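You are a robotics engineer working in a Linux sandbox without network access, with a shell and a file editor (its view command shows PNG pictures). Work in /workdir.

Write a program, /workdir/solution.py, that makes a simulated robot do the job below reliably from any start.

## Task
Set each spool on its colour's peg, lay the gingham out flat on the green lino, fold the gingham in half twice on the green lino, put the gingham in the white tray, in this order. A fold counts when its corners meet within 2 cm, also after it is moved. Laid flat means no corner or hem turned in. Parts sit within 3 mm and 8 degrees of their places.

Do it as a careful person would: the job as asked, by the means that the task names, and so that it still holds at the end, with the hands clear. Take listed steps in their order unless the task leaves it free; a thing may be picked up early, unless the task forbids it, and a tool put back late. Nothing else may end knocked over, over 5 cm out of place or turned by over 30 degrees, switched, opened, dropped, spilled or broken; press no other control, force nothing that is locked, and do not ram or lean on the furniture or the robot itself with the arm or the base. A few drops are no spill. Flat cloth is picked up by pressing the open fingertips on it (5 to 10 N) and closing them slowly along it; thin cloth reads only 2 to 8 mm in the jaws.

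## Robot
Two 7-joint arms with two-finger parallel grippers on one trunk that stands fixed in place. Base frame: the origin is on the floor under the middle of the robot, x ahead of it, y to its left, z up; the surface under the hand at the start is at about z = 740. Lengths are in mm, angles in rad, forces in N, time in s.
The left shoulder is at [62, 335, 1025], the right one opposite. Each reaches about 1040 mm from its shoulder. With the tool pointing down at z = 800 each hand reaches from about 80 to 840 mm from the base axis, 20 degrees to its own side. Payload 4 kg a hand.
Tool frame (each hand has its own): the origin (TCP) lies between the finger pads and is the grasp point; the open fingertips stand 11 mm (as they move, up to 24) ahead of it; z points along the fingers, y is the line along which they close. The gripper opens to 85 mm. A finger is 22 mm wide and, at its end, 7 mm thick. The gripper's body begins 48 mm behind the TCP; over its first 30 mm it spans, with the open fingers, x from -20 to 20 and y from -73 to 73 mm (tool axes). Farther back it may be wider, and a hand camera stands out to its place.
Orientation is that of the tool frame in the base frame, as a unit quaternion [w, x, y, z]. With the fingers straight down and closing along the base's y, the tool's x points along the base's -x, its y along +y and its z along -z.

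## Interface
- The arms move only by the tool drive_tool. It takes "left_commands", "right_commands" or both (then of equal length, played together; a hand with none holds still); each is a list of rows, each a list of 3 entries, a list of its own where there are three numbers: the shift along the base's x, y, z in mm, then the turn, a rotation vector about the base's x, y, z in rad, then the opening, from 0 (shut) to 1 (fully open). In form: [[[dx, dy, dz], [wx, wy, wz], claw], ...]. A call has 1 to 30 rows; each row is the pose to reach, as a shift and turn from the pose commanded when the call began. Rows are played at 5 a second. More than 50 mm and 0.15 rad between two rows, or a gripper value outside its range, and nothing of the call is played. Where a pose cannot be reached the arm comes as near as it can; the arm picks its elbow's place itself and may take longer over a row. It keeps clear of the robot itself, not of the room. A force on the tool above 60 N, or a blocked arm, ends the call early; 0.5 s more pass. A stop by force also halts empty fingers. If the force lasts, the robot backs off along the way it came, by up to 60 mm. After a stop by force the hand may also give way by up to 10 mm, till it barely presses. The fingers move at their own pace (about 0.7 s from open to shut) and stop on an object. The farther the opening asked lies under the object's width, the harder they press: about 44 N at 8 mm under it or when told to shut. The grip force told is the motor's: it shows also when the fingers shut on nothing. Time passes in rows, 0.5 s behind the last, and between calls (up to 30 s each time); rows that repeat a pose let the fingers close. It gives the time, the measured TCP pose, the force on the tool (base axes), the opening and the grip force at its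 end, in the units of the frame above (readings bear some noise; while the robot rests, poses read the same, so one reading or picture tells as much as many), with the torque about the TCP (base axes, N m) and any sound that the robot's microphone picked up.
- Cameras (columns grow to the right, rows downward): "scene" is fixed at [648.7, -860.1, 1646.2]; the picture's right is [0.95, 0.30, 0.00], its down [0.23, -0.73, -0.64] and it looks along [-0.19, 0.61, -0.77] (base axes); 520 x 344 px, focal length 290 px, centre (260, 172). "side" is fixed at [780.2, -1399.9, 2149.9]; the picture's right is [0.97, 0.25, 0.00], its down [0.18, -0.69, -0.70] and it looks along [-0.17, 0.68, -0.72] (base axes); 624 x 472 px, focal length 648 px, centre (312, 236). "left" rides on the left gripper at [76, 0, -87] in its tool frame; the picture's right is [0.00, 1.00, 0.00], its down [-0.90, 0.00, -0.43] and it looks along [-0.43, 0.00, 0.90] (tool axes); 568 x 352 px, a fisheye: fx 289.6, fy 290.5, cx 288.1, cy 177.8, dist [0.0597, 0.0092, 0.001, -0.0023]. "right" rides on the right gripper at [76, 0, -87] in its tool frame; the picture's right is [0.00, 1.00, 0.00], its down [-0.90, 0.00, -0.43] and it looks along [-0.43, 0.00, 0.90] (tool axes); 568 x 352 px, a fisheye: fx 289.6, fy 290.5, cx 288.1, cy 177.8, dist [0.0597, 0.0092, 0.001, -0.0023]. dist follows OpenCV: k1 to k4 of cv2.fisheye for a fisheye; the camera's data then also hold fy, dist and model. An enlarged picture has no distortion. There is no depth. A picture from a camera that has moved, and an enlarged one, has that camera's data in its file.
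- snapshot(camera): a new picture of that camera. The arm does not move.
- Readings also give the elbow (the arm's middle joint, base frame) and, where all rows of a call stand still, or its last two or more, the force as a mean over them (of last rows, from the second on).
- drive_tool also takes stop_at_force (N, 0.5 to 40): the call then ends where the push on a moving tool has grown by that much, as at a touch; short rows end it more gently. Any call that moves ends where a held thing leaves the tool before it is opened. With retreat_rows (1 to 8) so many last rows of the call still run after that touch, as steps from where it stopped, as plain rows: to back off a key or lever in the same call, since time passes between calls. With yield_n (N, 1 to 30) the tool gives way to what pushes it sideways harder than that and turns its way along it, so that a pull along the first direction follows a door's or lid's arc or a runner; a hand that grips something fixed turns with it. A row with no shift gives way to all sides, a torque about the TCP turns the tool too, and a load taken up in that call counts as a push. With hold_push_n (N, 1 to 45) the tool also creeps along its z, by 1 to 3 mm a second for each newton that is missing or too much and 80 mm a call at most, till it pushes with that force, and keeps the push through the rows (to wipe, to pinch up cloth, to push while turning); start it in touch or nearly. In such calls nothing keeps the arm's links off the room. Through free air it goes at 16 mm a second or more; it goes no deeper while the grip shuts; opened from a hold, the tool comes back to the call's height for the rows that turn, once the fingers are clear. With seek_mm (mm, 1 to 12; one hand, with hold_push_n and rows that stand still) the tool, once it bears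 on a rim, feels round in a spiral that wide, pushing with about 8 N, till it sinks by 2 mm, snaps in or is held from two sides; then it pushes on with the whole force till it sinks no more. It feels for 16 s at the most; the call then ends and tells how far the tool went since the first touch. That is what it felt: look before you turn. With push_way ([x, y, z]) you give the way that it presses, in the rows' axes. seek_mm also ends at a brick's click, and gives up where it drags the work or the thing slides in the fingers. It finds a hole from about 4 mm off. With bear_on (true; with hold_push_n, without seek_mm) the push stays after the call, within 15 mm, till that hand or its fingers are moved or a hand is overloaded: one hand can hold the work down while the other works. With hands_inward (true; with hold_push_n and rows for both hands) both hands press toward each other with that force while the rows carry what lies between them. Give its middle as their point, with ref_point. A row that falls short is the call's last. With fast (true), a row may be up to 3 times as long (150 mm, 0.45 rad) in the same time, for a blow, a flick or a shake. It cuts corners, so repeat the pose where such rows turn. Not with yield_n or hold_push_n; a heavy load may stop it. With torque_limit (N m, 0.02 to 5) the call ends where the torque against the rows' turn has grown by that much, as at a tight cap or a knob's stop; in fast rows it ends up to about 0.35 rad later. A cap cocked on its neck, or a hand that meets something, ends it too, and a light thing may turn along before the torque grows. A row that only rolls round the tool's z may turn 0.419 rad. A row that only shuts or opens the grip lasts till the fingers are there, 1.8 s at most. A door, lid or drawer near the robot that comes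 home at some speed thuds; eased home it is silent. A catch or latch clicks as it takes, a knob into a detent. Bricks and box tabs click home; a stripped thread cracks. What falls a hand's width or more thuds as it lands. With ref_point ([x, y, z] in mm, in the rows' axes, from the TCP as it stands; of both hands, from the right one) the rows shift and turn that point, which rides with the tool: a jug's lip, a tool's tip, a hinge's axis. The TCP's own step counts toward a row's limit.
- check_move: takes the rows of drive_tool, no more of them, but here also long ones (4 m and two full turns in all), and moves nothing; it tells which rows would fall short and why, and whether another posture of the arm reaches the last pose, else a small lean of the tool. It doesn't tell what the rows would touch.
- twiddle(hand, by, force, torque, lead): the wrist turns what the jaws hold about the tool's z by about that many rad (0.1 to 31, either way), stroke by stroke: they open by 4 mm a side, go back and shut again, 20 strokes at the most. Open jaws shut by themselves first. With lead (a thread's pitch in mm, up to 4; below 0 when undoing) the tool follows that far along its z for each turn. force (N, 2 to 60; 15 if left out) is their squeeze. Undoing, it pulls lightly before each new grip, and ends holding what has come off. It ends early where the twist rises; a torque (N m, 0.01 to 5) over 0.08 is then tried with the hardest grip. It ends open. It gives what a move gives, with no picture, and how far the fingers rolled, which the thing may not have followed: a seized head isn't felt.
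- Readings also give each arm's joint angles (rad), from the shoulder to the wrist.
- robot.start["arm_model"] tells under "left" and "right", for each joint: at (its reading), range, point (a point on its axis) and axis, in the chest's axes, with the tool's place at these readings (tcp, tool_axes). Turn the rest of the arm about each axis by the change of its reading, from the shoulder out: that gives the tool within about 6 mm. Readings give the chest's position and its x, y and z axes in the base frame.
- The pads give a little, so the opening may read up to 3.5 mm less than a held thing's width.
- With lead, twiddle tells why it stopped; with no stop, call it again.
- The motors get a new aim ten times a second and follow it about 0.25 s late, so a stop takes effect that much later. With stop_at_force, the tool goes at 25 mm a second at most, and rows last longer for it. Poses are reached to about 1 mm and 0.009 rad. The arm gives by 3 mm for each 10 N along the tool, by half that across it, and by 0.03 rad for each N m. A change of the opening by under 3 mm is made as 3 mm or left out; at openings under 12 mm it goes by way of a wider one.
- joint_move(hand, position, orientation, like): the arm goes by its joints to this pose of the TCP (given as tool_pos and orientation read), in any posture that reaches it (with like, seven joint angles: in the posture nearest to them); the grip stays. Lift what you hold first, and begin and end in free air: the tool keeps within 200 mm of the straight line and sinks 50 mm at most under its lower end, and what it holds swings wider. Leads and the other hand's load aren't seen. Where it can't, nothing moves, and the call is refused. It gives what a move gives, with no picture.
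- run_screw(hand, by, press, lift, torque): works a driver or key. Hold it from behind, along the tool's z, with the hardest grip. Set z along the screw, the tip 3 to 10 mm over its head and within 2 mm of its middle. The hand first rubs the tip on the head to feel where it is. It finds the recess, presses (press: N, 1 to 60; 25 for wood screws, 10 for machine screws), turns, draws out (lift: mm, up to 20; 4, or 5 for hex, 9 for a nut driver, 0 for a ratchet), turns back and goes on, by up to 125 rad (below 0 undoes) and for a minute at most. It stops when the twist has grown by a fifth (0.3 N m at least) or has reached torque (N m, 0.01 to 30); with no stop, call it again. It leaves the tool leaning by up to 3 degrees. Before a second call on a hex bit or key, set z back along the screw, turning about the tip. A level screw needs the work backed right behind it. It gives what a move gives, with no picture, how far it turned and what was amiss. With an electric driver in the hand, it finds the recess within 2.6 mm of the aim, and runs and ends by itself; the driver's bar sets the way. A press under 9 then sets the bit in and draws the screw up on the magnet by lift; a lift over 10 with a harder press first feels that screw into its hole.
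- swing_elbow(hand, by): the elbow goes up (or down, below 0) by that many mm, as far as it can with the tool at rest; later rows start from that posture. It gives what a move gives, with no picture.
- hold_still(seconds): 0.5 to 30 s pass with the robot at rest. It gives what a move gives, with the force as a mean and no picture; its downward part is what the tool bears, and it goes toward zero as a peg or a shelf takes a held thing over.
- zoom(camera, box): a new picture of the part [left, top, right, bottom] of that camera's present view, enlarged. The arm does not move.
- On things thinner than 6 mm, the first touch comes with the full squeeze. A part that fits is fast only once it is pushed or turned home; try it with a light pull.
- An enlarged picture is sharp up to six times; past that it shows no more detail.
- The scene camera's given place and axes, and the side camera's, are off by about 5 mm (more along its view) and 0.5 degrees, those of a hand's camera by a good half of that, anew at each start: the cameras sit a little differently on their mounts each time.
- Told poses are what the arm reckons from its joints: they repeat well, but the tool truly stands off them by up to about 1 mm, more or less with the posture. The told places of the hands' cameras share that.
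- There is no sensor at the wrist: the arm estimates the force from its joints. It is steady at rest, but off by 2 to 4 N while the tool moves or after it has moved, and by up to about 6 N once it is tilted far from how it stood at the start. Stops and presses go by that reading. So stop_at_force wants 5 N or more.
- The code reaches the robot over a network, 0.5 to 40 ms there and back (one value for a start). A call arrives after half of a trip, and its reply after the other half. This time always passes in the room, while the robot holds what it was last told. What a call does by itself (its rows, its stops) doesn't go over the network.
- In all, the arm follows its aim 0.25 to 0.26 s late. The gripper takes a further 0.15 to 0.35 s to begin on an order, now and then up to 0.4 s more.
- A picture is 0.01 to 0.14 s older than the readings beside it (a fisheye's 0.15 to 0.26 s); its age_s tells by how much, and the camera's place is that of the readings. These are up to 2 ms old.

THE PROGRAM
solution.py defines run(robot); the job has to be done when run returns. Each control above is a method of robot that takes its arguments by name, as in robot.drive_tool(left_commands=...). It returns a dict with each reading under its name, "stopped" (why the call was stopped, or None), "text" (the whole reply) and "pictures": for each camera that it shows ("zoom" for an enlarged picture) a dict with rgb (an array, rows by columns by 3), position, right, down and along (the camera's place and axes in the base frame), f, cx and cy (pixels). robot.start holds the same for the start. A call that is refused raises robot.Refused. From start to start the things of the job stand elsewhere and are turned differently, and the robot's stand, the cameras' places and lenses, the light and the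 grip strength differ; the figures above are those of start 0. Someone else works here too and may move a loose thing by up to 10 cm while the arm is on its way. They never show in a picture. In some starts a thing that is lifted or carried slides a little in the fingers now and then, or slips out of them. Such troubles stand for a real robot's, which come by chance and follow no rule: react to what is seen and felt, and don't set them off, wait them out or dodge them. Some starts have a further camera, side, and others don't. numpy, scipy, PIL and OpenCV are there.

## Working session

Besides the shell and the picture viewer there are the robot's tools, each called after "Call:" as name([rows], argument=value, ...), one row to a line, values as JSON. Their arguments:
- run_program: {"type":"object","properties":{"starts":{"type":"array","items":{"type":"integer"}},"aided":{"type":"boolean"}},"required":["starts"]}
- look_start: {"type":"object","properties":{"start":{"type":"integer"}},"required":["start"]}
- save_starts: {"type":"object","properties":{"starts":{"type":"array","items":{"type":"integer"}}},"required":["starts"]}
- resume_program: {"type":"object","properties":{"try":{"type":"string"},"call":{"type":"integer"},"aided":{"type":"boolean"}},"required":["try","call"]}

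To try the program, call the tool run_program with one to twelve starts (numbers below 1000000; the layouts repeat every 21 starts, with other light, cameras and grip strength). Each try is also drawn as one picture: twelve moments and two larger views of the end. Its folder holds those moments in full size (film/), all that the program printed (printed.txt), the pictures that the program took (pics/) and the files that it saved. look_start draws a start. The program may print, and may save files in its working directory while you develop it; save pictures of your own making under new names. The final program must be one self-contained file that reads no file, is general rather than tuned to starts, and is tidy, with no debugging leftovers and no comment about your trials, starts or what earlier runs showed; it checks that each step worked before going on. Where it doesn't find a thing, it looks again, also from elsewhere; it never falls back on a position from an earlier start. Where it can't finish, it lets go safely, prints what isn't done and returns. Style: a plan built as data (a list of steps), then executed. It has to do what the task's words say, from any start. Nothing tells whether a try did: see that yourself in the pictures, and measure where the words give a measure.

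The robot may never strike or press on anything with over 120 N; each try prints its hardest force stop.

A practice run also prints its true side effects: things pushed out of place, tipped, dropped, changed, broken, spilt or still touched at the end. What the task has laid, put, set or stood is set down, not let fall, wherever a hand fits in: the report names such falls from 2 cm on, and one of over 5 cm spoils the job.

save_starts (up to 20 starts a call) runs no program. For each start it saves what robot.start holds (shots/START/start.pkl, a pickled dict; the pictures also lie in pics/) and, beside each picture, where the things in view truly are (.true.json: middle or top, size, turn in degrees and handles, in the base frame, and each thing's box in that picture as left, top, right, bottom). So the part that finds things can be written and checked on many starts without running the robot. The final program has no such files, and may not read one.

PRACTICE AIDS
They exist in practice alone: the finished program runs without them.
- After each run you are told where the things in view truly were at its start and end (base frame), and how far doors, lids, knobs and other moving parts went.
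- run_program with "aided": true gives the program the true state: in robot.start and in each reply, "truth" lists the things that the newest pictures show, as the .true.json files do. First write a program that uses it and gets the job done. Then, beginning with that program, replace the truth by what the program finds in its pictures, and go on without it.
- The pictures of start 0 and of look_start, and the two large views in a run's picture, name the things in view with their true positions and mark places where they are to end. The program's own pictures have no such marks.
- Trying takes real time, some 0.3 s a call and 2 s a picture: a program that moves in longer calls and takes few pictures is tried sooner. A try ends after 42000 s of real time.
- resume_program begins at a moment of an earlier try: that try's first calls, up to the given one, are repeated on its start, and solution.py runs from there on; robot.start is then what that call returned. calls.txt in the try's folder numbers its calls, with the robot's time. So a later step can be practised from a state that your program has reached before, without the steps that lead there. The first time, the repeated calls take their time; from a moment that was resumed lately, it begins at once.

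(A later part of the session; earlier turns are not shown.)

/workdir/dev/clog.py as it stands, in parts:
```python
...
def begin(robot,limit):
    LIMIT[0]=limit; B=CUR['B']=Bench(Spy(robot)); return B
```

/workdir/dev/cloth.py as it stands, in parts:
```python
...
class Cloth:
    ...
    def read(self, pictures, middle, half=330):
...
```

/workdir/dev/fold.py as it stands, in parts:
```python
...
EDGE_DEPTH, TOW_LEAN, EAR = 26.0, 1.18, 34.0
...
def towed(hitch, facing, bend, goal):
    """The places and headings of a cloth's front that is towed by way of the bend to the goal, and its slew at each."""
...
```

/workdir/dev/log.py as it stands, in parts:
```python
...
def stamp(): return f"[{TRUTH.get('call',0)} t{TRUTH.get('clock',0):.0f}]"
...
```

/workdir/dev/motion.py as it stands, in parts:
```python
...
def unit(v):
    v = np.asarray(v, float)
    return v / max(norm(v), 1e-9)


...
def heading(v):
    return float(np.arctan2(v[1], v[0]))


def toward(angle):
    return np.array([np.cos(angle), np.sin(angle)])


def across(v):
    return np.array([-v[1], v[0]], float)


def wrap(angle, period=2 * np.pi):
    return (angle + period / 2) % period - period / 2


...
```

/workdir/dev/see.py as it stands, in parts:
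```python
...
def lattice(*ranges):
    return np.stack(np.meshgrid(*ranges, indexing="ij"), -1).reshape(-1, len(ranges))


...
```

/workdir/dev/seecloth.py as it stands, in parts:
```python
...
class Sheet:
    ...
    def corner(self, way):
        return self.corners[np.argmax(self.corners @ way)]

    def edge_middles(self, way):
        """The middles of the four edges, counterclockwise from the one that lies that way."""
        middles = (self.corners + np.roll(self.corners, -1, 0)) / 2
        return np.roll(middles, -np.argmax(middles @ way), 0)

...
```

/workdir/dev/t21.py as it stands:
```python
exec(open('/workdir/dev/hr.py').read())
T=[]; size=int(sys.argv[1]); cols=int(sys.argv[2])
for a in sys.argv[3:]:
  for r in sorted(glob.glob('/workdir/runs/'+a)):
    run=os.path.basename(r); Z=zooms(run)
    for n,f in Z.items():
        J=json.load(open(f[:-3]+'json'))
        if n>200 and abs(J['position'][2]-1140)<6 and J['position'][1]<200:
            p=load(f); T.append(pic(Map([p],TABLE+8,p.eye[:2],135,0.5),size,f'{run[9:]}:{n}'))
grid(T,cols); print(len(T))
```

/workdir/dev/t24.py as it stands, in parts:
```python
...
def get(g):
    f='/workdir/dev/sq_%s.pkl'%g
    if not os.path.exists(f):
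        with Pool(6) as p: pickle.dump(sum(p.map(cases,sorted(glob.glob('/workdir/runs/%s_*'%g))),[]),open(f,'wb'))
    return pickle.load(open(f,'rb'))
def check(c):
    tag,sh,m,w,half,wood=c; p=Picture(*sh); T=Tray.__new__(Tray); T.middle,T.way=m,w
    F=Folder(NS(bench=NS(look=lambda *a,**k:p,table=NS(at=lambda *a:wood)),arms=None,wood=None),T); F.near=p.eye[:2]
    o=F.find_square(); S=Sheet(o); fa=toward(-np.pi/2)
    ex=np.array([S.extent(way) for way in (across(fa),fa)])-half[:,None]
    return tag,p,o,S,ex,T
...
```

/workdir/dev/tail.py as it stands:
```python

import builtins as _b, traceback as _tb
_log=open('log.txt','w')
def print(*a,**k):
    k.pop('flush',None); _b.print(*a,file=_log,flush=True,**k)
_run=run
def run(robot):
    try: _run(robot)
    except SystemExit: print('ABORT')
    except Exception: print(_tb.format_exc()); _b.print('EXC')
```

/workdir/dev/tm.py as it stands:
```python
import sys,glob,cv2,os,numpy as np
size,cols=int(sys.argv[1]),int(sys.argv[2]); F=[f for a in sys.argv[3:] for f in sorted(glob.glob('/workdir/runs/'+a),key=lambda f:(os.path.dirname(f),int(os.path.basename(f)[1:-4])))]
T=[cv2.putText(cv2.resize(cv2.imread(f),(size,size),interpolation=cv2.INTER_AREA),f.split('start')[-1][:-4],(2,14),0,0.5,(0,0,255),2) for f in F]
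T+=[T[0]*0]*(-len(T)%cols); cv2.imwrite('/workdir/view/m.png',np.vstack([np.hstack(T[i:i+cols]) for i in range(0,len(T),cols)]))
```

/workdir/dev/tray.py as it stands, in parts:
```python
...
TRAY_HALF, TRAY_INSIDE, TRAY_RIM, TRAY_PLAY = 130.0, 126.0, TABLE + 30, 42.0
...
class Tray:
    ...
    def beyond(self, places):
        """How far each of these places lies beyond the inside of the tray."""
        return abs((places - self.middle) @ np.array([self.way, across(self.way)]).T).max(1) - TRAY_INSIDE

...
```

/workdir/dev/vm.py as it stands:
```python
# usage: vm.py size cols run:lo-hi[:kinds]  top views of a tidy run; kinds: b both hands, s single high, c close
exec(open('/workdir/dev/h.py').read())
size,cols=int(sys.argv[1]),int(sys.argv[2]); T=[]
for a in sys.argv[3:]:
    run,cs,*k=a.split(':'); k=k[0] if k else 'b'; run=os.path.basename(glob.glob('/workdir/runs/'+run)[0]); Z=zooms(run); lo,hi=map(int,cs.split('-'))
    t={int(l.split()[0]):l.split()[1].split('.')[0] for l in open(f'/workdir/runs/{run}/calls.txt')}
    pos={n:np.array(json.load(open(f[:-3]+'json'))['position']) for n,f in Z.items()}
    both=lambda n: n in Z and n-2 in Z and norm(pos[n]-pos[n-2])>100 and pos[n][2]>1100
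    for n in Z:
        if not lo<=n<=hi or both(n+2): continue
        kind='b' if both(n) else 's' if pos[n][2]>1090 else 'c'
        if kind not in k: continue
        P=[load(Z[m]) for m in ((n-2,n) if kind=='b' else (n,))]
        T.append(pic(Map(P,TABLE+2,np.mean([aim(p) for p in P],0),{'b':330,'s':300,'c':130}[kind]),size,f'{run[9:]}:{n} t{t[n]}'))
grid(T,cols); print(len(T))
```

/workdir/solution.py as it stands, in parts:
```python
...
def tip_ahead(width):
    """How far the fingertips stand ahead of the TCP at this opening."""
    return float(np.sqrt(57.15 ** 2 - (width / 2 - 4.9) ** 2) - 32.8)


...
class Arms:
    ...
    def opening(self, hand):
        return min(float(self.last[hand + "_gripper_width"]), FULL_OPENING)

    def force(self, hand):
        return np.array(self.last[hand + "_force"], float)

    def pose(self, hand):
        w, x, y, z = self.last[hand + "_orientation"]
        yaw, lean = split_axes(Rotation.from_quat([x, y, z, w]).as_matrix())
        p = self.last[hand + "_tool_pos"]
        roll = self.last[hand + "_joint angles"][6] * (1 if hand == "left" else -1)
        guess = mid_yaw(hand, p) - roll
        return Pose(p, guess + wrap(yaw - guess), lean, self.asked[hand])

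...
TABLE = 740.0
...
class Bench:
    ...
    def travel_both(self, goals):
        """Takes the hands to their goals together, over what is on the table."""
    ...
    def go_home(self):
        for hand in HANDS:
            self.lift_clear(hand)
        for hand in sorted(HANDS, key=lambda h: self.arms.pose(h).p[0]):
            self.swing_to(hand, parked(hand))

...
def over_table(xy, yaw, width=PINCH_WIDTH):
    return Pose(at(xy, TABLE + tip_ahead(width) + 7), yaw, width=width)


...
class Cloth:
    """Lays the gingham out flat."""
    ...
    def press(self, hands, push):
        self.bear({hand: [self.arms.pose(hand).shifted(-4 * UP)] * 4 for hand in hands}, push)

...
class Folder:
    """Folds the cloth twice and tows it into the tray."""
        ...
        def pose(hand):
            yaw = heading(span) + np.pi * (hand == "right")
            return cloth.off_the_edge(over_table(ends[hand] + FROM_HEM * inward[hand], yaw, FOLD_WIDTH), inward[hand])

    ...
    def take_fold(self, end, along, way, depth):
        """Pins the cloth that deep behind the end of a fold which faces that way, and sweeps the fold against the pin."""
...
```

View /workdir/view/m.png

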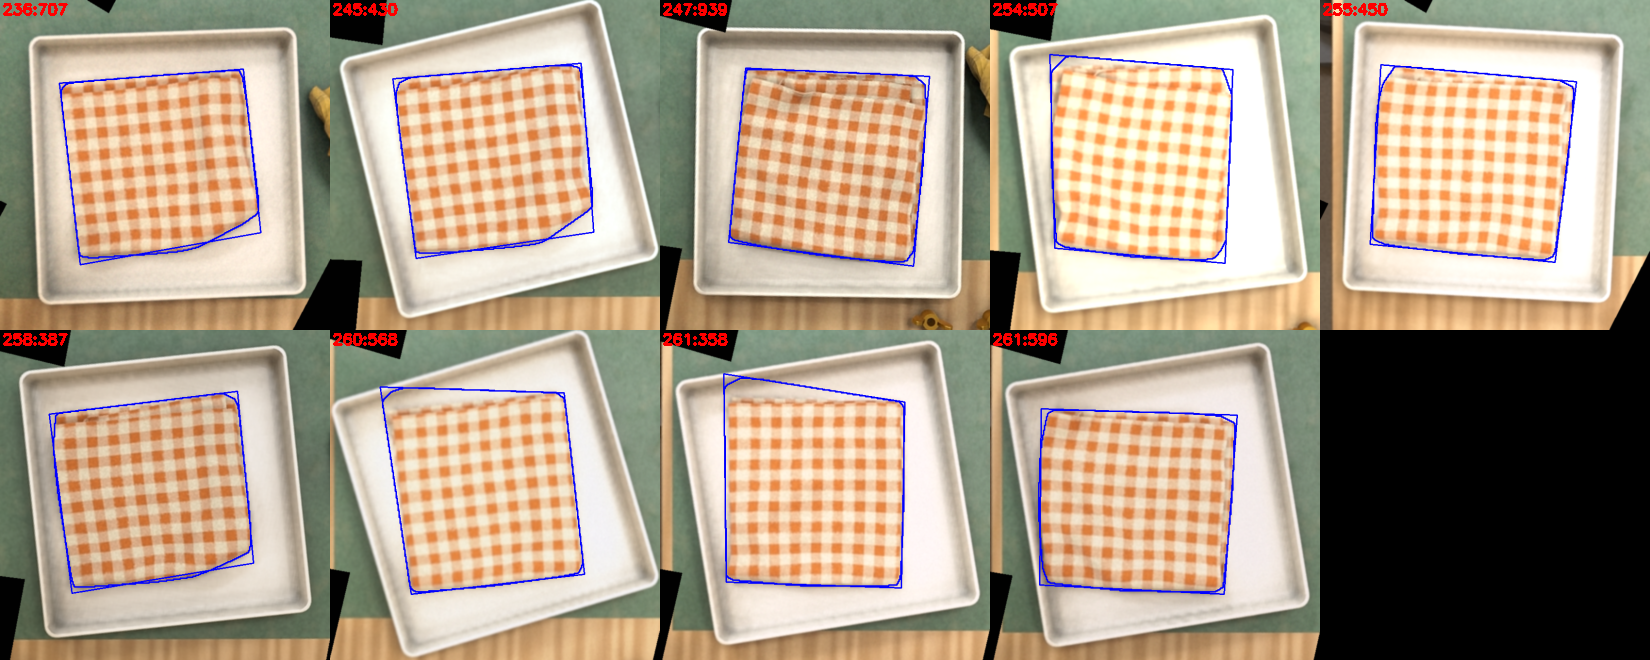

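```bash
cd /workdir && cat > dev/t25.py <<'E'
__n=__name__; __name__='x'; exec(open('/workdir/dev/t24.py').read())
def old_cost(tray,lead,drift):
    axes = np.array([tray.way, across(tray.way)])
    def cost(path):
        ahead, aside = axes @ (path[:, :2] - tray.middle).T
        turn, slew = wrap(path[:, 2] - heading(tray.way)), np.maximum(path[:, 3], -0.5 * path[:, 3])
        behind = np.linspace(-EDGE_DEPTH, 2 * lead + EDGE_DEPTH, 12)[:, None]
        off = abs(aside - behind * turn - (behind - lead) * drift)[ahead - behind > -TRAY_HALF].max()
        return (slew[ahead > -TRAY_HALF - 40].max() / 0.3) ** 2 + (slew.max() / 0.6) ** 2 + (off / 24) ** 2
    return cost
for g,drift in (('245',.07),('246',0)):
    prev=None
    for c in get(g):
        tag,p,o,S,ex,T=check(c)
        if T.beyond(S.corners).max()>60: prev=S,ex; continue
        fa=toward(-np.pi/2); near,far=(prev[0].corner(fa+s*across(fa)) for s in (-1,1)); back=across(unit(far-near)); lead=c[4][1]/2-29
        h=(near+far)/2+28*back; f=heading(-back); axes=np.array([T.way,across(T.way)])
        opts=lattice((40,80,120,160),np.linspace(-.75,.75,16),np.arange(-20,21,5)); cost=old_cost(T,lead,drift)
        o_,P=min(((o,towed(h,f,h+o[0]*toward(f+o[1]),T.middle+[lead,o[2]]@axes)) for o in opts),key=lambda a:cost(a[1]))
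        E=S.edge_middles(T.way); act=np.degrees(heading(E[0]-E[2]))+90; fr=S.corner(T.way+across(T.way))-S.corner(T.way-across(T.way))
        side=across(unit(E[0]-E[2]))
        print(tag,'pre u',prev[1][0].round(),'v',prev[1][1].round(),'fl %.0f'%prev[0].flaw,'f0 %3.0f'%(np.degrees(f)+90),'plan',o_.round(2),'len',len(P),'head %3.0f act %3.0f front %3.0f tray %3.0f'%(np.degrees(P[-1,2])+90,act,np.degrees(heading(fr)),np.degrees(heading(T.way))+90),'hitch off %3.0f'%((P[-1,:2]-S.middle)@side))
E
python3 dev/t25.py 2>&1 | grep -v Warn; ls runs/23[0-6]*/ | grep -E "^p|^runs" | tr '\n' ' '
```

```text
232:372 pre u [7. 5.] v [4. 4.] fl 5 f0   0 plan [80.    0.05  5.  ] len 25 head  -7 act  -1 front  -3 tray -10 hitch off  -4
236:707 pre u [9. 3.] v [2. 6.] fl 7 f0  -0 plan [120.    -0.25 -10.  ] len 26 head  -4 act   6 front  10 tray   2 hitch off  -8
236:1006 pre u [9. 7.] v [8. 3.] fl 6 f0   2 plan [120.    -0.25 -10.  ] len 28 head  -2 act   1 front  -0 tray   2 hitch off  -3
239:345 pre u [6. 4.] v [4. 4.] fl 5 f0   1 plan [ 80.    -0.25 -15.  ] len 28 head   9 act  14 front  16 tray  17 hitch off   0
242:450 pre u [9. 3.] v [8. 5.] fl 5 f0  -4 plan [120.     0.15   0.  ] len 26 head  -1 act   4 front   3 tray  -2 hitch off  -9
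243:392 pre u [6. 3.] v [4. 3.] fl 5 f0   1 plan [ 80.    -0.55 -20.  ] len 29 head   7 act  12 front  12 tray  18 hitch off  -4
244:403 pre u [8. 4.] v [5. 1.] fl 5 f0  -1 plan [120.    -0.25 -15.  ] len 27 head  -3 act   2 front   2 tray   5 hitch off -12
245:430 pre u [8. 2.] v [4. 3.] fl 4 f0  -3 plan [ 80.    -0.75 -20.  ] len 28 head  -2 act   6 front   8 tray  13 hitch off  -9
245:728 pre u [4. 8.] v [6. 4.] fl 7 f0  -2 plan [ 40.     0.15 -15.  ] len 25 head  11 act  18 front  17 tray  18 hitch off -11
246:1156 pre u [6. 6.] v [1. 4.] fl 5 f0  -1 plan [120.    -0.15 -10.  ] len 27 head  -4 act   3 front   2 tray   0 hitch off  -4
247:939 pre u [10.  9.] v [1. 3.] fl 8 f0   2 plan [120.    -0.25  -5.  ] len 29 head  -3 act  -5 front  -7 tray  -1 hitch off  -1
250:456 pre u [8. 6.] v [3. 4.] fl 6 f0  -2 plan [120.    -0.35 -10.  ] len 28 head  -8 act  -0 front  -4 tray  -4 hitch off  -6
251:512 pre u [6. 4.] v [3. 4.] fl 6 f0   2 plan [120.     0.15   5.  ] len 26 head  -1 act   6 front   6 tray  -4 hitch off  -5
252:457 pre u [7. 5.] v [6. 2.] fl 5 f0   0 plan [ 80.    -0.35 -10.  ] len 27 head   3 act   2 front   3 tray  11 hitch off   8
254:507 pre u [1. 8.] v [4. 5.] fl 10 f0  -6 plan [40.    0.15 -5.  ] len 29 head   5 act  -1 front  -5 tray   7 hitch off  23
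255:450 pre u [9. 4.] v [2. 1.] fl 6 f0  -1 plan [160.    -0.15   0.  ] len 29 head  -4 act  -5 front  -6 tray  -3 hitch off  15
255:667 pre u [8. 5.] v [2. 4.] fl 6 f0  -5 plan [120.    -0.05   0.  ] len 30 head  -4 act  -3 front  -5 tray  -3 hitch off   5
258:387 pre u [8. 2.] v [4. 2.] fl 6 f0  -3 plan [40.   -0.25 -5.  ] len 27 head   2 act   6 front   9 tray   6 hitch off   7
258:576 pre u [8. 4.] v [3. 0.] fl 7 f0  -3 plan [40.   -0.15 -5.  ] len 26 head   2 act   6 front   5 tray   6 hitch off   8
259:395 pre u [6. 1.] v [4. 2.] fl 5 f0  -0 plan [40.    0.05  0.  ] len 25 head  -3 act   3 front   3 tray  -3 hitch off   4
260:568 pre u [ 4. 14.] v [5. 2.] fl 10 f0  -0 plan [ 80.    -0.05 -15.  ] len 28 head   6 act   8 front   7 tray  17 hitch off   5
261:358 pre u [6. 4.] v [6. 3.] fl 5 f0   0 plan [ 80.    -0.35 -15.  ] len 27 head  -1 act  -0 front  -2 tray   9 hitch off   9
261:596 pre u [10.  3.] v [5. 1.] fl 8 f0   0 plan [ 80.    -0.35 -15.  ] len 27 head  -2 act  -2 front  -3 tray   9 hitch off  20
262:464 pre u [8. 4.] v [4. 3.] fl 5 f0   0 plan [160.     0.15  10.  ] len 26 head  -9 act  -6 front  -9 tray -17 hitch off   8
264:450 pre u [ 7. 12.] v [14.  2.] fl 10 f0   1 plan [ 80.    -0.35 -20.  ] len 28 head   4 act   6 front   5 tray  18 hitch off   3
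266:398 pre u [7. 5.] v [5. 2.] fl 8 f0  -2 plan [ 80.    -0.75 -20.  ] len 29 head  -1 act   2 front  -3 tray  13 hitch off  13
270:520 pre u [7. 3.] v [5. 4.] fl 5 f0  -1 plan [40.   -0.15  0.  ] len 26 head -10 act  -3 front  -4 tray  -9 hitch off   9
runs/230_start8/: p014.jpg p016.jpg p019.jpg p023.jpg p026.jpg p028.jpg p030.jpg p032.jpg p034.jpg p036.jpg p038.jpg pics printed.txt runs/231_start8/: p015.jpg p017.jpg p020.jpg p024.jpg p027.jpg p029.jpg p031.jpg p033.jpg p035.jpg p037.jpg p039.jpg pics printed.txt runs/232_start8/: p003.jpg p005.jpg p007.jpg p009.jpg p011.jpg p013.jpg p015.jpg pics printed.txt runs/233_start8/: p003.jpg p005.jpg p007.jpg p009.jpg p011.jpg p013.jpg p015.jpg pics printed.txt runs/234_start8/: p006.jpg p008.jpg p010.jpg p012.jpg p014.jpg p016.jpg p018.jpg pics printed.txt runs/235_start8/: p015.jpg p017.jpg p020.jpg p024.jpg pics printed.txt runs/236_start8/: p017.jpg p020.jpg p055.jpg p058.jpg pics printed.txt 
```

```bash
cd /workdir && python3 dev/tm.py 260 7 '231_start8/p0[23]*.jpg' '232_start8/p00[3-9].jpg' '232_start8/p011.jpg' '234_start8/p*.jpg' '235_start8/p*.jpg' '236_start8/p05*.jpg'
```

```text
(no output)
```

View /workdir/view/m.png

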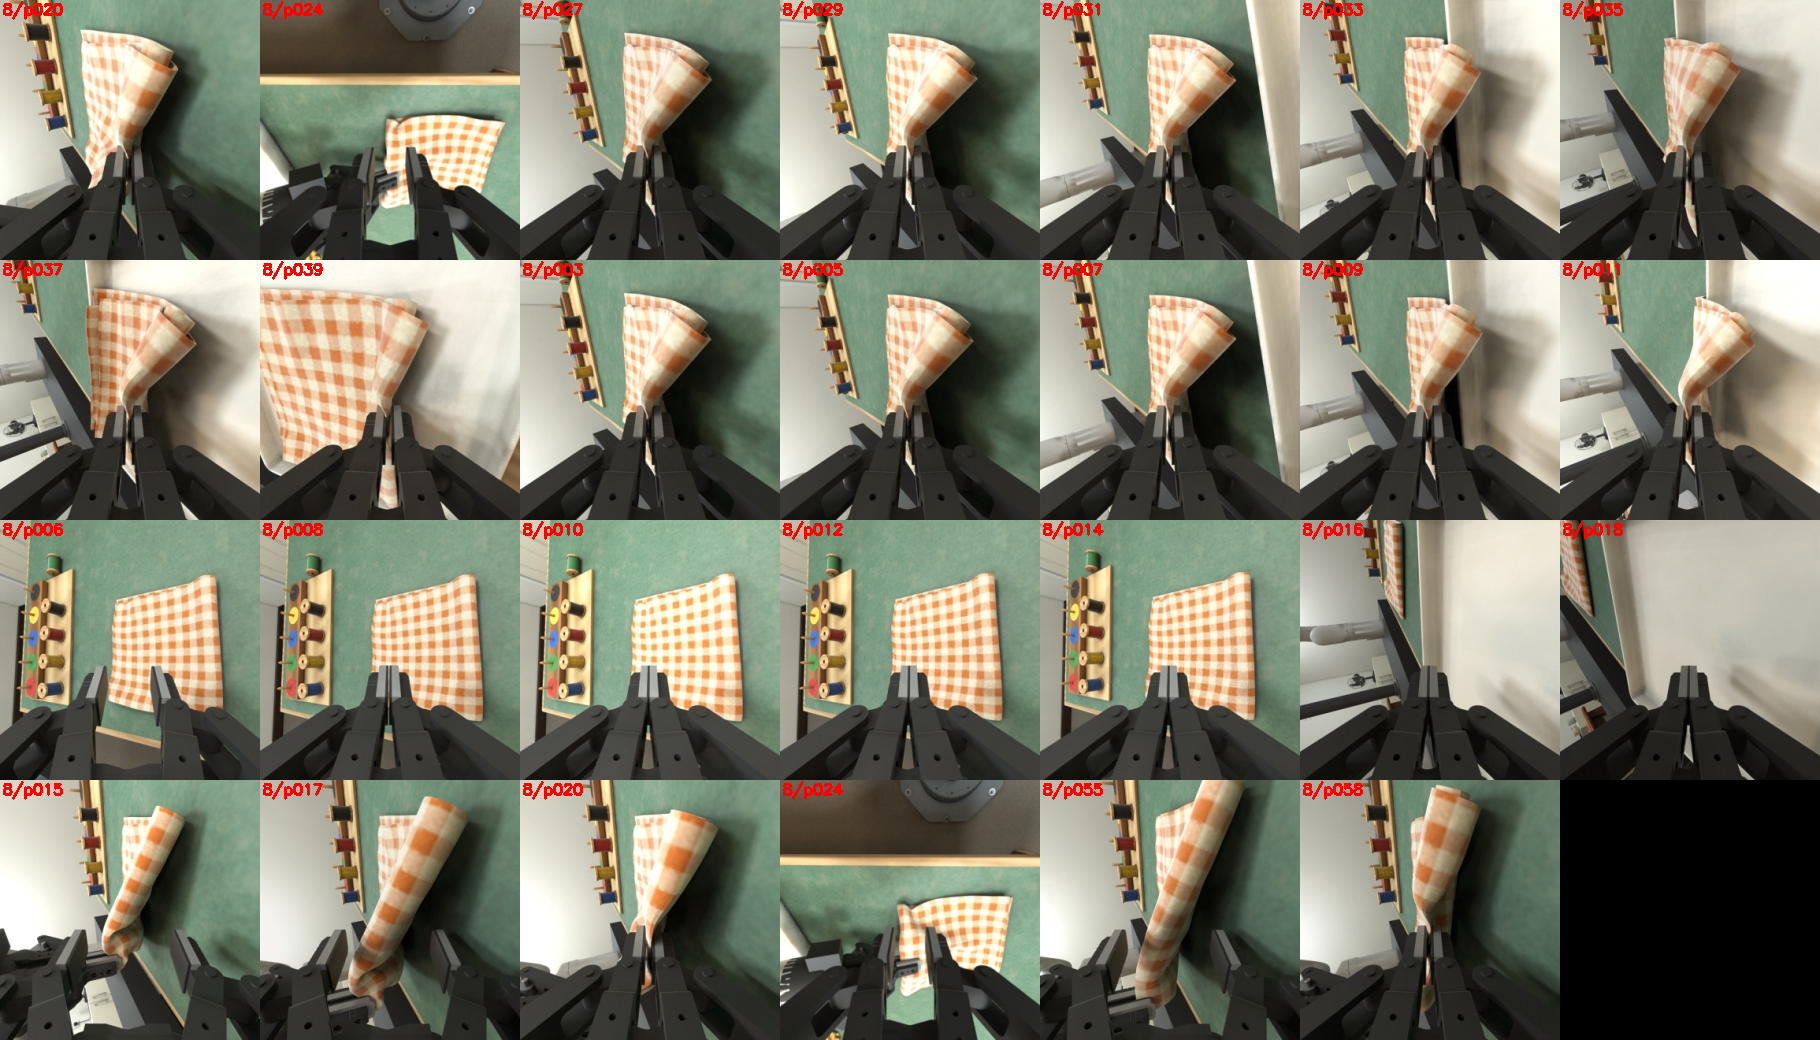

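```bash
cd /workdir && python3 dev/t21.py 330 5 '246_start256'; python3 - <<'E'
L=[l.split() for l in open('/workdir/runs/246_start256/calls.txt')]; t=[float(l[1]) for l in L]; k=[l[3] for l in L]
s=''
for j in range(330,len(L)):
    s+=(f'\n{j+1}z' if k[j]=='zoom' else f' {t[j]-t[j-1]:.1f}'+('' if k[j]=='drive_tool' else k[j][0]))
print(s)
E
grep -h "fold taken" runs/244_*/log.txt runs/237_*/log.txt | sed -E 's/.* (l\[[^]]*\] w[0-9.]+).*/\1/' | tr '\n' ';'
```

```text
8
 1.0h
332z 1.0h
334z 2.4 1.3 5.5 1.2 3.3 1.5h 4.0 1.3 1.3 1.1 1.6 2.9 1.0h
348z 1.1h
350z 3.9 3.7 1.3 1.9 0.7 0.8 2.3 5.9j 2.2 1.3 1.4 5.5 4.1 4.5 1.1h
366z 2.3 1.2 2.3 0.7 1.1 2.4 1.5 1.5 6.4j 5.6j 1.3 1.0h
379z 3.8 1.0h
382z 3.8 6.7 0.9 1.3 1.9 0.7 0.8 1.3 1.5 2.1 5.3j 1.1j 1.3 1.1h
397z 3.3 1.0h
400z 3.8 6.7 0.9 1.3 1.9 0.8 0.7 1.5 2.3 2.1 6.0j 1.2j 1.3 1.0h
415z 3.1 1.0h
418z 3.7 6.7 1.1 1.3 1.9 0.7 0.8 1.3 1.6 1.9 5.4j 1.1j 1.5 1.0h
433z 3.8 1.0h
436z 3.8 6.7 0.9 1.3 1.9 0.8 0.7 1.3 1.6 2.1 5.4j 1.1j 1.3 1.0h
451z 3.3 1.0h
454z 3.8 6.7 0.9 1.3 1.9 0.7 0.8 1.3 1.6 2.3 5.3j 1.1j 1.9 1.0h
469z 3.3 1.0h
472z 3.7 6.5 1.0 1.3 1.9 0.7 0.7 1.4 1.6 2.1 5.3j 1.2j 1.3 1.0h
487z 3.2 1.1h
490z 3.0 6.7 0.9 1.3 1.9 0.8 0.7 1.5 2.3 1.1 5.3j 1.2j 1.3 1.0h
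505z 3.2 1.0h
508z 3.7 6.5 1.7 1.3 2.0 0.7 0.7 1.3 2.3 2.1 6.0j 1.2j
```

View /workdir/view/m.png

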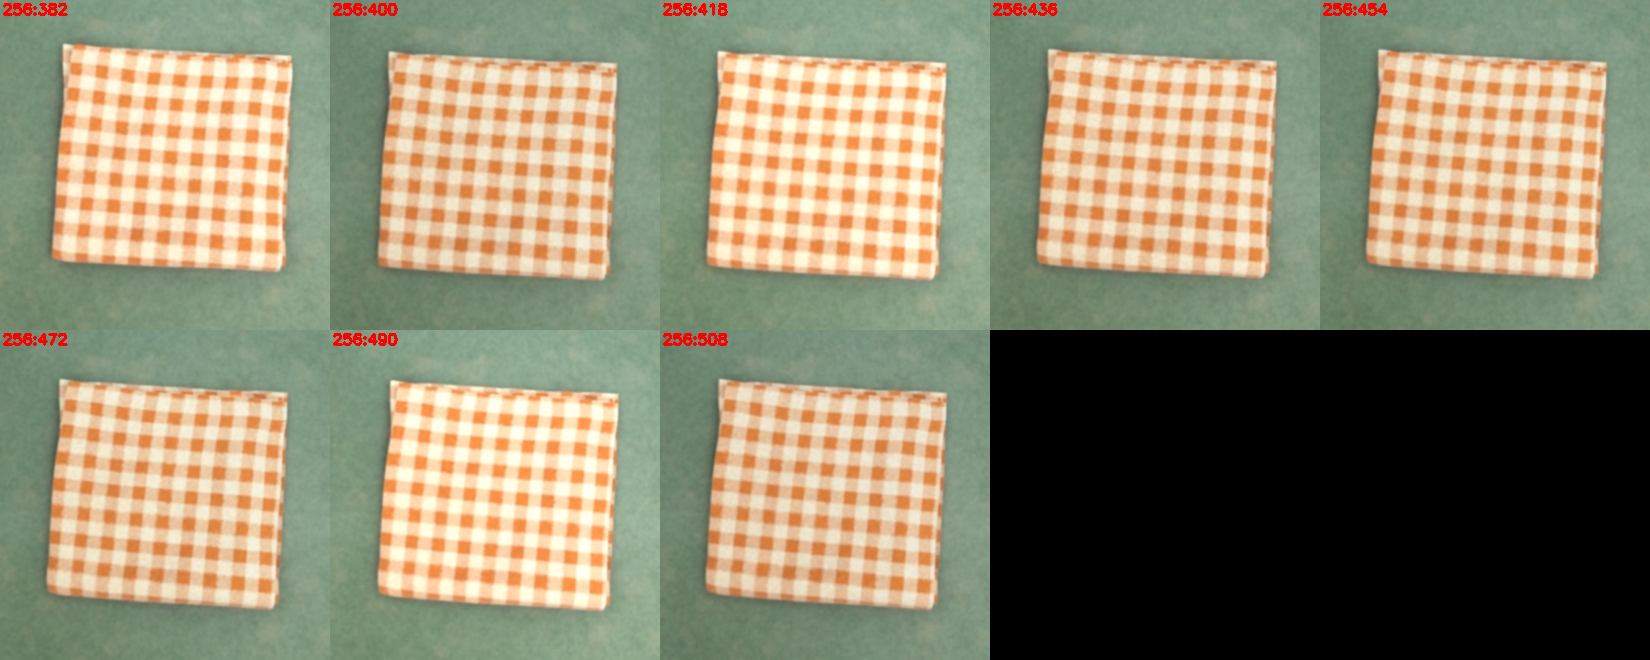

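```bash
cd /workdir; python3 dev/vm.py 260 7 '246_start255:120-235:bc' '246_start270:120-260:bc'
```

```text
31
```

View /workdir/view/m.png

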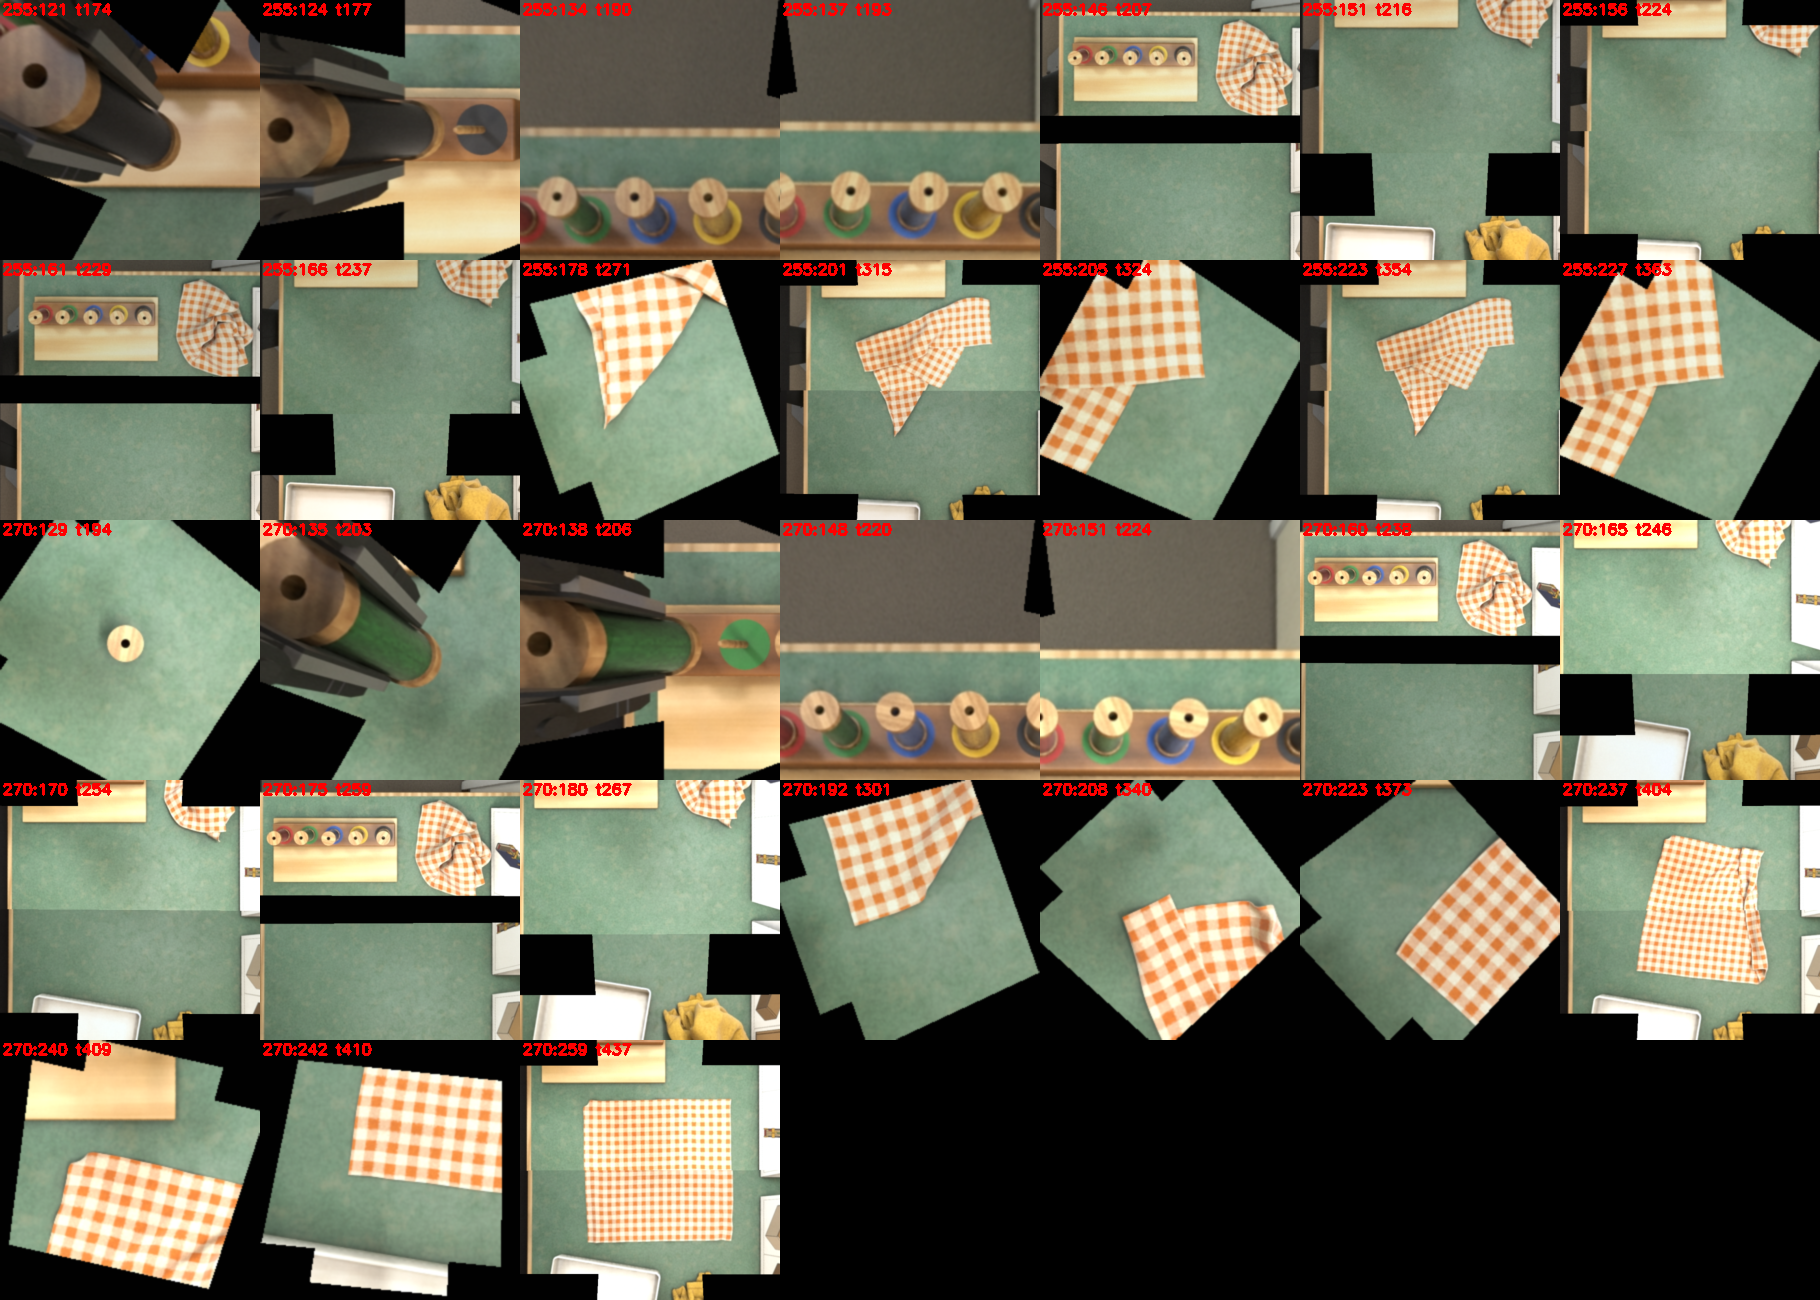

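```bash
cd /workdir && cat dev/mk.sh; cat > dev/e95.py <<'E'

def run(robot):
    B=begin(robot,300); A=B.arms; B.go_home(); C=Cloth(B,None,None); F=Folder(C,None)
    def tell(tag,hands):
        print(stamp(),tag,*[f"{h[0]} tip {A.pose(h).p[2]-TABLE-tip_ahead(A.opening(h)):.1f} F {A.force(h)} w {A.opening(h)}" for h in hands])
    bear=C.bear
    def spy(paths,push):
        tell('  before',paths); bear(paths,push); tell('  after ',paths)
    C.bear=spy
    with contextlib.suppress(Trouble): F.take_fold(np.array([372.,-112]),toward(-.04),toward(-.04-np.pi/2),28)
    print(A.last['text'][:600])
    C.bear=bear
    for yaw in (0.3,2.0,3.7):
        B.travel_both({'left':over_table((500,-60),yaw)}); tell(f'yaw {yaw}',['left']); C.press(['left'],6); tell('   pressed',['left'])
E
dev/mk.sh motion see seecloth bench spools tray cloth fold log clog x full e95; tail -3 solution.py
```

```text
#!/bin/bash
cd /workdir; f=""; for n in "$@"; do f="$f dev/$n.py"; done
cat $f dev/tail.py > solution.py && python3 -m py_compile solution.py && date
    try: _run(robot)
    except SystemExit: print('ABORT')
    except Exception: print(_tb.format_exc()); _b.print('EXC')
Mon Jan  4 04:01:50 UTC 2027
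```

Call:
run_program(starts=[255,256,270], aided=true)

```text
start 255: the program ran to its end; ended at 44 s after 14 calls; force stops 0; side effects: none; picture: runs/247_start255/film.png
truly, at the start (base frame, mm): red linen spool middle [467.0, 180.0, 769.0], turned -33.0 degrees; green linen spool middle [593.0, 149.0, 769.0], turned 59.0 degrees; blue linen spool middle [528.0, 172.0, 769.0], turned -179.0 degrees; yellow linen spool middle [383.0, 157.0, 769.0], turned -90.0 degrees; black linen spool middle [509.0, 128.0, 769.0], turned 93.0 degrees; gingham middle [745.0, 200.0, 761.0], its own corners [[762.0, 170.0, 744.0], [780.0, 75.0, 754.0], [784.0, 96.0, 776.0], [677.0, 305.0, 741.0]], 24% lying open; green lino top [540.0, -135.0, 740.0], turned -90.0 degrees; fabric tray top [403.0, -512.0, 744.0], turned -93.0 degrees; thread stand middle [443.0, 245.0, 772.0], turned -90.0 degrees; thread board middle [443.0, 205.0, 744.0], turned -90.0 degrees
truly, at the end (base frame, mm): red linen spool middle [467.0, 180.0, 769.0], turned -33.0 degrees; green linen spool middle [593.0, 149.0, 769.0], turned 59.0 degrees; blue linen spool middle [528.0, 172.0, 769.0], turned -179.0 degrees; yellow linen spool middle [383.0, 157.0, 769.0], turned -90.0 degrees; black linen spool middle [509.0, 128.0, 769.0], turned 93.0 degrees; gingham middle [745.0, 200.0, 761.0], its own corners [[762.0, 170.0, 744.0], [780.0, 75.0, 754.0], [784.0, 96.0, 776.0], [677.0, 305.0, 741.0]], 24% lying open; green lino top [540.0, -135.0, 740.0], turned -90.0 degrees; fabric tray top [403.0, -512.0, 744.0], turned -93.0 degrees; thread board middle [443.0, 205.0, 744.0], turned -90.0 degrees; thread stand middle [443.0, 245.0, 772.0], turned -90.0 degrees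; white tray middle [403.0, -512.0, 755.0], turned -93.0 degrees; wing nut middle [577.0, -670.0, 751.0], turned -10.0 degrees; black collar middle [545.0, -715.0, 746.0], turned -90.0 degrees; yellow painting t-shirt middle [716.0, -460.0, 775.0], its own corners (two of the hem, then the upper outer ends) [[797.0, -464.0, 742.0], [721.0, -483.0, 741.0], [700.0, -361.0, 741.0], [777.0, -533.0, 743.0]], the middle of its top edge [625.0, -407.0, 742.0], 17% lying open; wing nut middle [642.0, -670.0, 751.0], turned 7.0 degrees

start 256: the program ran to its end; ended at 45 s after 14 calls; force stops 0; side effects: none; picture: runs/247_start256/film.png
truly, at the start (base frame, mm): red linen spool middle [379.0, 232.0, 769.0], turned 12.0 degrees; green linen spool middle [465.0, 138.0, 754.0], turned -167.0 degrees; blue linen spool middle [530.0, 192.0, 769.0], turned -165.0 degrees; yellow linen spool middle [333.0, 207.0, 769.0], turned -90.0 degrees; black linen spool middle [240.0, 157.0, 764.0], turned 125.0 degrees; gingham middle [675.0, 193.0, 767.0], its own corners [[686.0, 162.0, 742.0], [698.0, 64.0, 761.0], [712.0, 88.0, 771.0], [596.0, 295.0, 743.0]], 16% lying open; green lino top [490.0, -85.0, 740.0], turned -90.0 degrees; fabric tray top [360.0, -432.0, 744.0], turned -98.0 degrees; thread stand middle [393.0, 295.0, 772.0], turned -90.0 degrees; thread board middle [393.0, 255.0, 744.0], turned -90.0 degrees
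truly, at the end (base frame, mm): red linen spool middle [379.0, 232.0, 769.0], turned 12.0 degrees; green linen spool middle [465.0, 138.0, 754.0], turned -167.0 degrees; blue linen spool middle [530.0, 192.0, 769.0], turned -165.0 degrees; yellow linen spool middle [333.0, 207.0, 769.0], turned -90.0 degrees; black linen spool middle [240.0, 157.0, 764.0], turned 125.0 degrees; gingham middle [675.0, 193.0, 767.0], its own corners [[686.0, 162.0, 742.0], [698.0, 64.0, 761.0], [712.0, 88.0, 771.0], [596.0, 295.0, 743.0]], 16% lying open; green lino top [490.0, -85.0, 740.0], turned -90.0 degrees; fabric tray top [360.0, -432.0, 744.0], turned -98.0 degrees; white tray middle [360.0, -432.0, 755.0], turned -98.0 degrees; thread board middle [393.0, 255.0, 744.0], turned -90.0 degrees; thread stand middle [393.0, 295.0, 772.0], turned -90.0 degrees; wing nut middle [527.0, -620.0, 751.0], turned -10.0 degrees; black collar middle [495.0, -665.0, 746.0], turned -90.0 degrees; yellow painting t-shirt middle [666.0, -410.0, 775.0], its own corners (two of the hem, then the upper outer ends) [[747.0, -414.0, 742.0], [671.0, -433.0, 741.0], [650.0, -311.0, 741.0], [727.0, -483.0, 743.0]], the middle of its top edge [574.0, -357.0, 742.0], 17% lying open; wing nut middle [592.0, -620.0, 751.0], turned 7.0 degrees; black collar middle [560.0, -665.0, 746.0], turned -90.0 degrees

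start 270: the program ran to its end; ended at 45 s after 14 calls; force stops 0; side effects: none; picture: runs/247_start270/film.png
truly, at the start (base frame, mm): red linen spool middle [397.0, 169.0, 769.0], turned 23.0 degrees; green linen spool middle [566.0, 161.0, 761.0], turned -68.0 degrees; blue linen spool middle [245.0, 150.0, 769.0], turned 123.0 degrees; yellow linen spool middle [333.0, 157.0, 769.0], turned -90.0 degrees; black linen spool middle [502.0, 175.0, 769.0], turned 176.0 degrees; gingham middle [695.0, 200.0, 761.0], its own corners [[712.0, 170.0, 744.0], [730.0, 75.0, 754.0], [734.0, 96.0, 776.0], [627.0, 305.0, 741.0]], 24% lying open; green lino top [490.0, -135.0, 740.0], turned -90.0 degrees; fabric tray top [385.0, -453.0, 744.0], turned -99.0 degrees; thread stand middle [393.0, 245.0, 772.0], turned -90.0 degrees; thread board middle [393.0, 205.0, 744.0], turned -90.0 degrees; white tray middle [385.0, -453.0, 755.0], turned -99.0 degrees
truly, at the end (base frame, mm): red linen spool middle [397.0, 169.0, 769.0], turned 23.0 degrees; green linen spool middle [566.0, 161.0, 761.0], turned -68.0 degrees; blue linen spool middle [245.0, 150.0, 769.0], turned 123.0 degrees; yellow linen spool middle [333.0, 157.0, 769.0], turned -90.0 degrees; black linen spool middle [502.0, 175.0, 769.0], turned 176.0 degrees; gingham middle [695.0, 200.0, 761.0], its own corners [[712.0, 170.0, 744.0], [730.0, 75.0, 754.0], [734.0, 96.0, 776.0], [627.0, 305.0, 741.0]], 24% lying open; green lino top [490.0, -135.0, 740.0], turned -90.0 degrees; fabric tray top [385.0, -453.0, 744.0], turned -99.0 degrees; thread board middle [393.0, 205.0, 744.0], turned -90.0 degrees; thread stand middle [393.0, 245.0, 772.0], turned -90.0 degrees;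 white tray middle [385.0, -453.0, 755.0], turned -99.0 degrees; wing nut middle [527.0, -670.0, 751.0], turned -10.0 degrees; yellow painting t-shirt middle [666.0, -460.0, 775.0], its own corners (two of the hem, then the upper outer ends) [[747.0, -464.0, 742.0], [671.0, -483.0, 741.0], [650.0, -361.0, 741.0], [727.0, -533.0, 743.0]], the middle of its top edge [575.0, -407.0, 742.0], 17% lying open; binding leaflet middle [882.0, 100.0, 873.0], turned -90.0 degrees; black collar middle [495.0, -715.0, 746.0], turned -90.0 degrees; wing nut middle [592.0, -670.0, 751.0], turned 7.0 degrees
```

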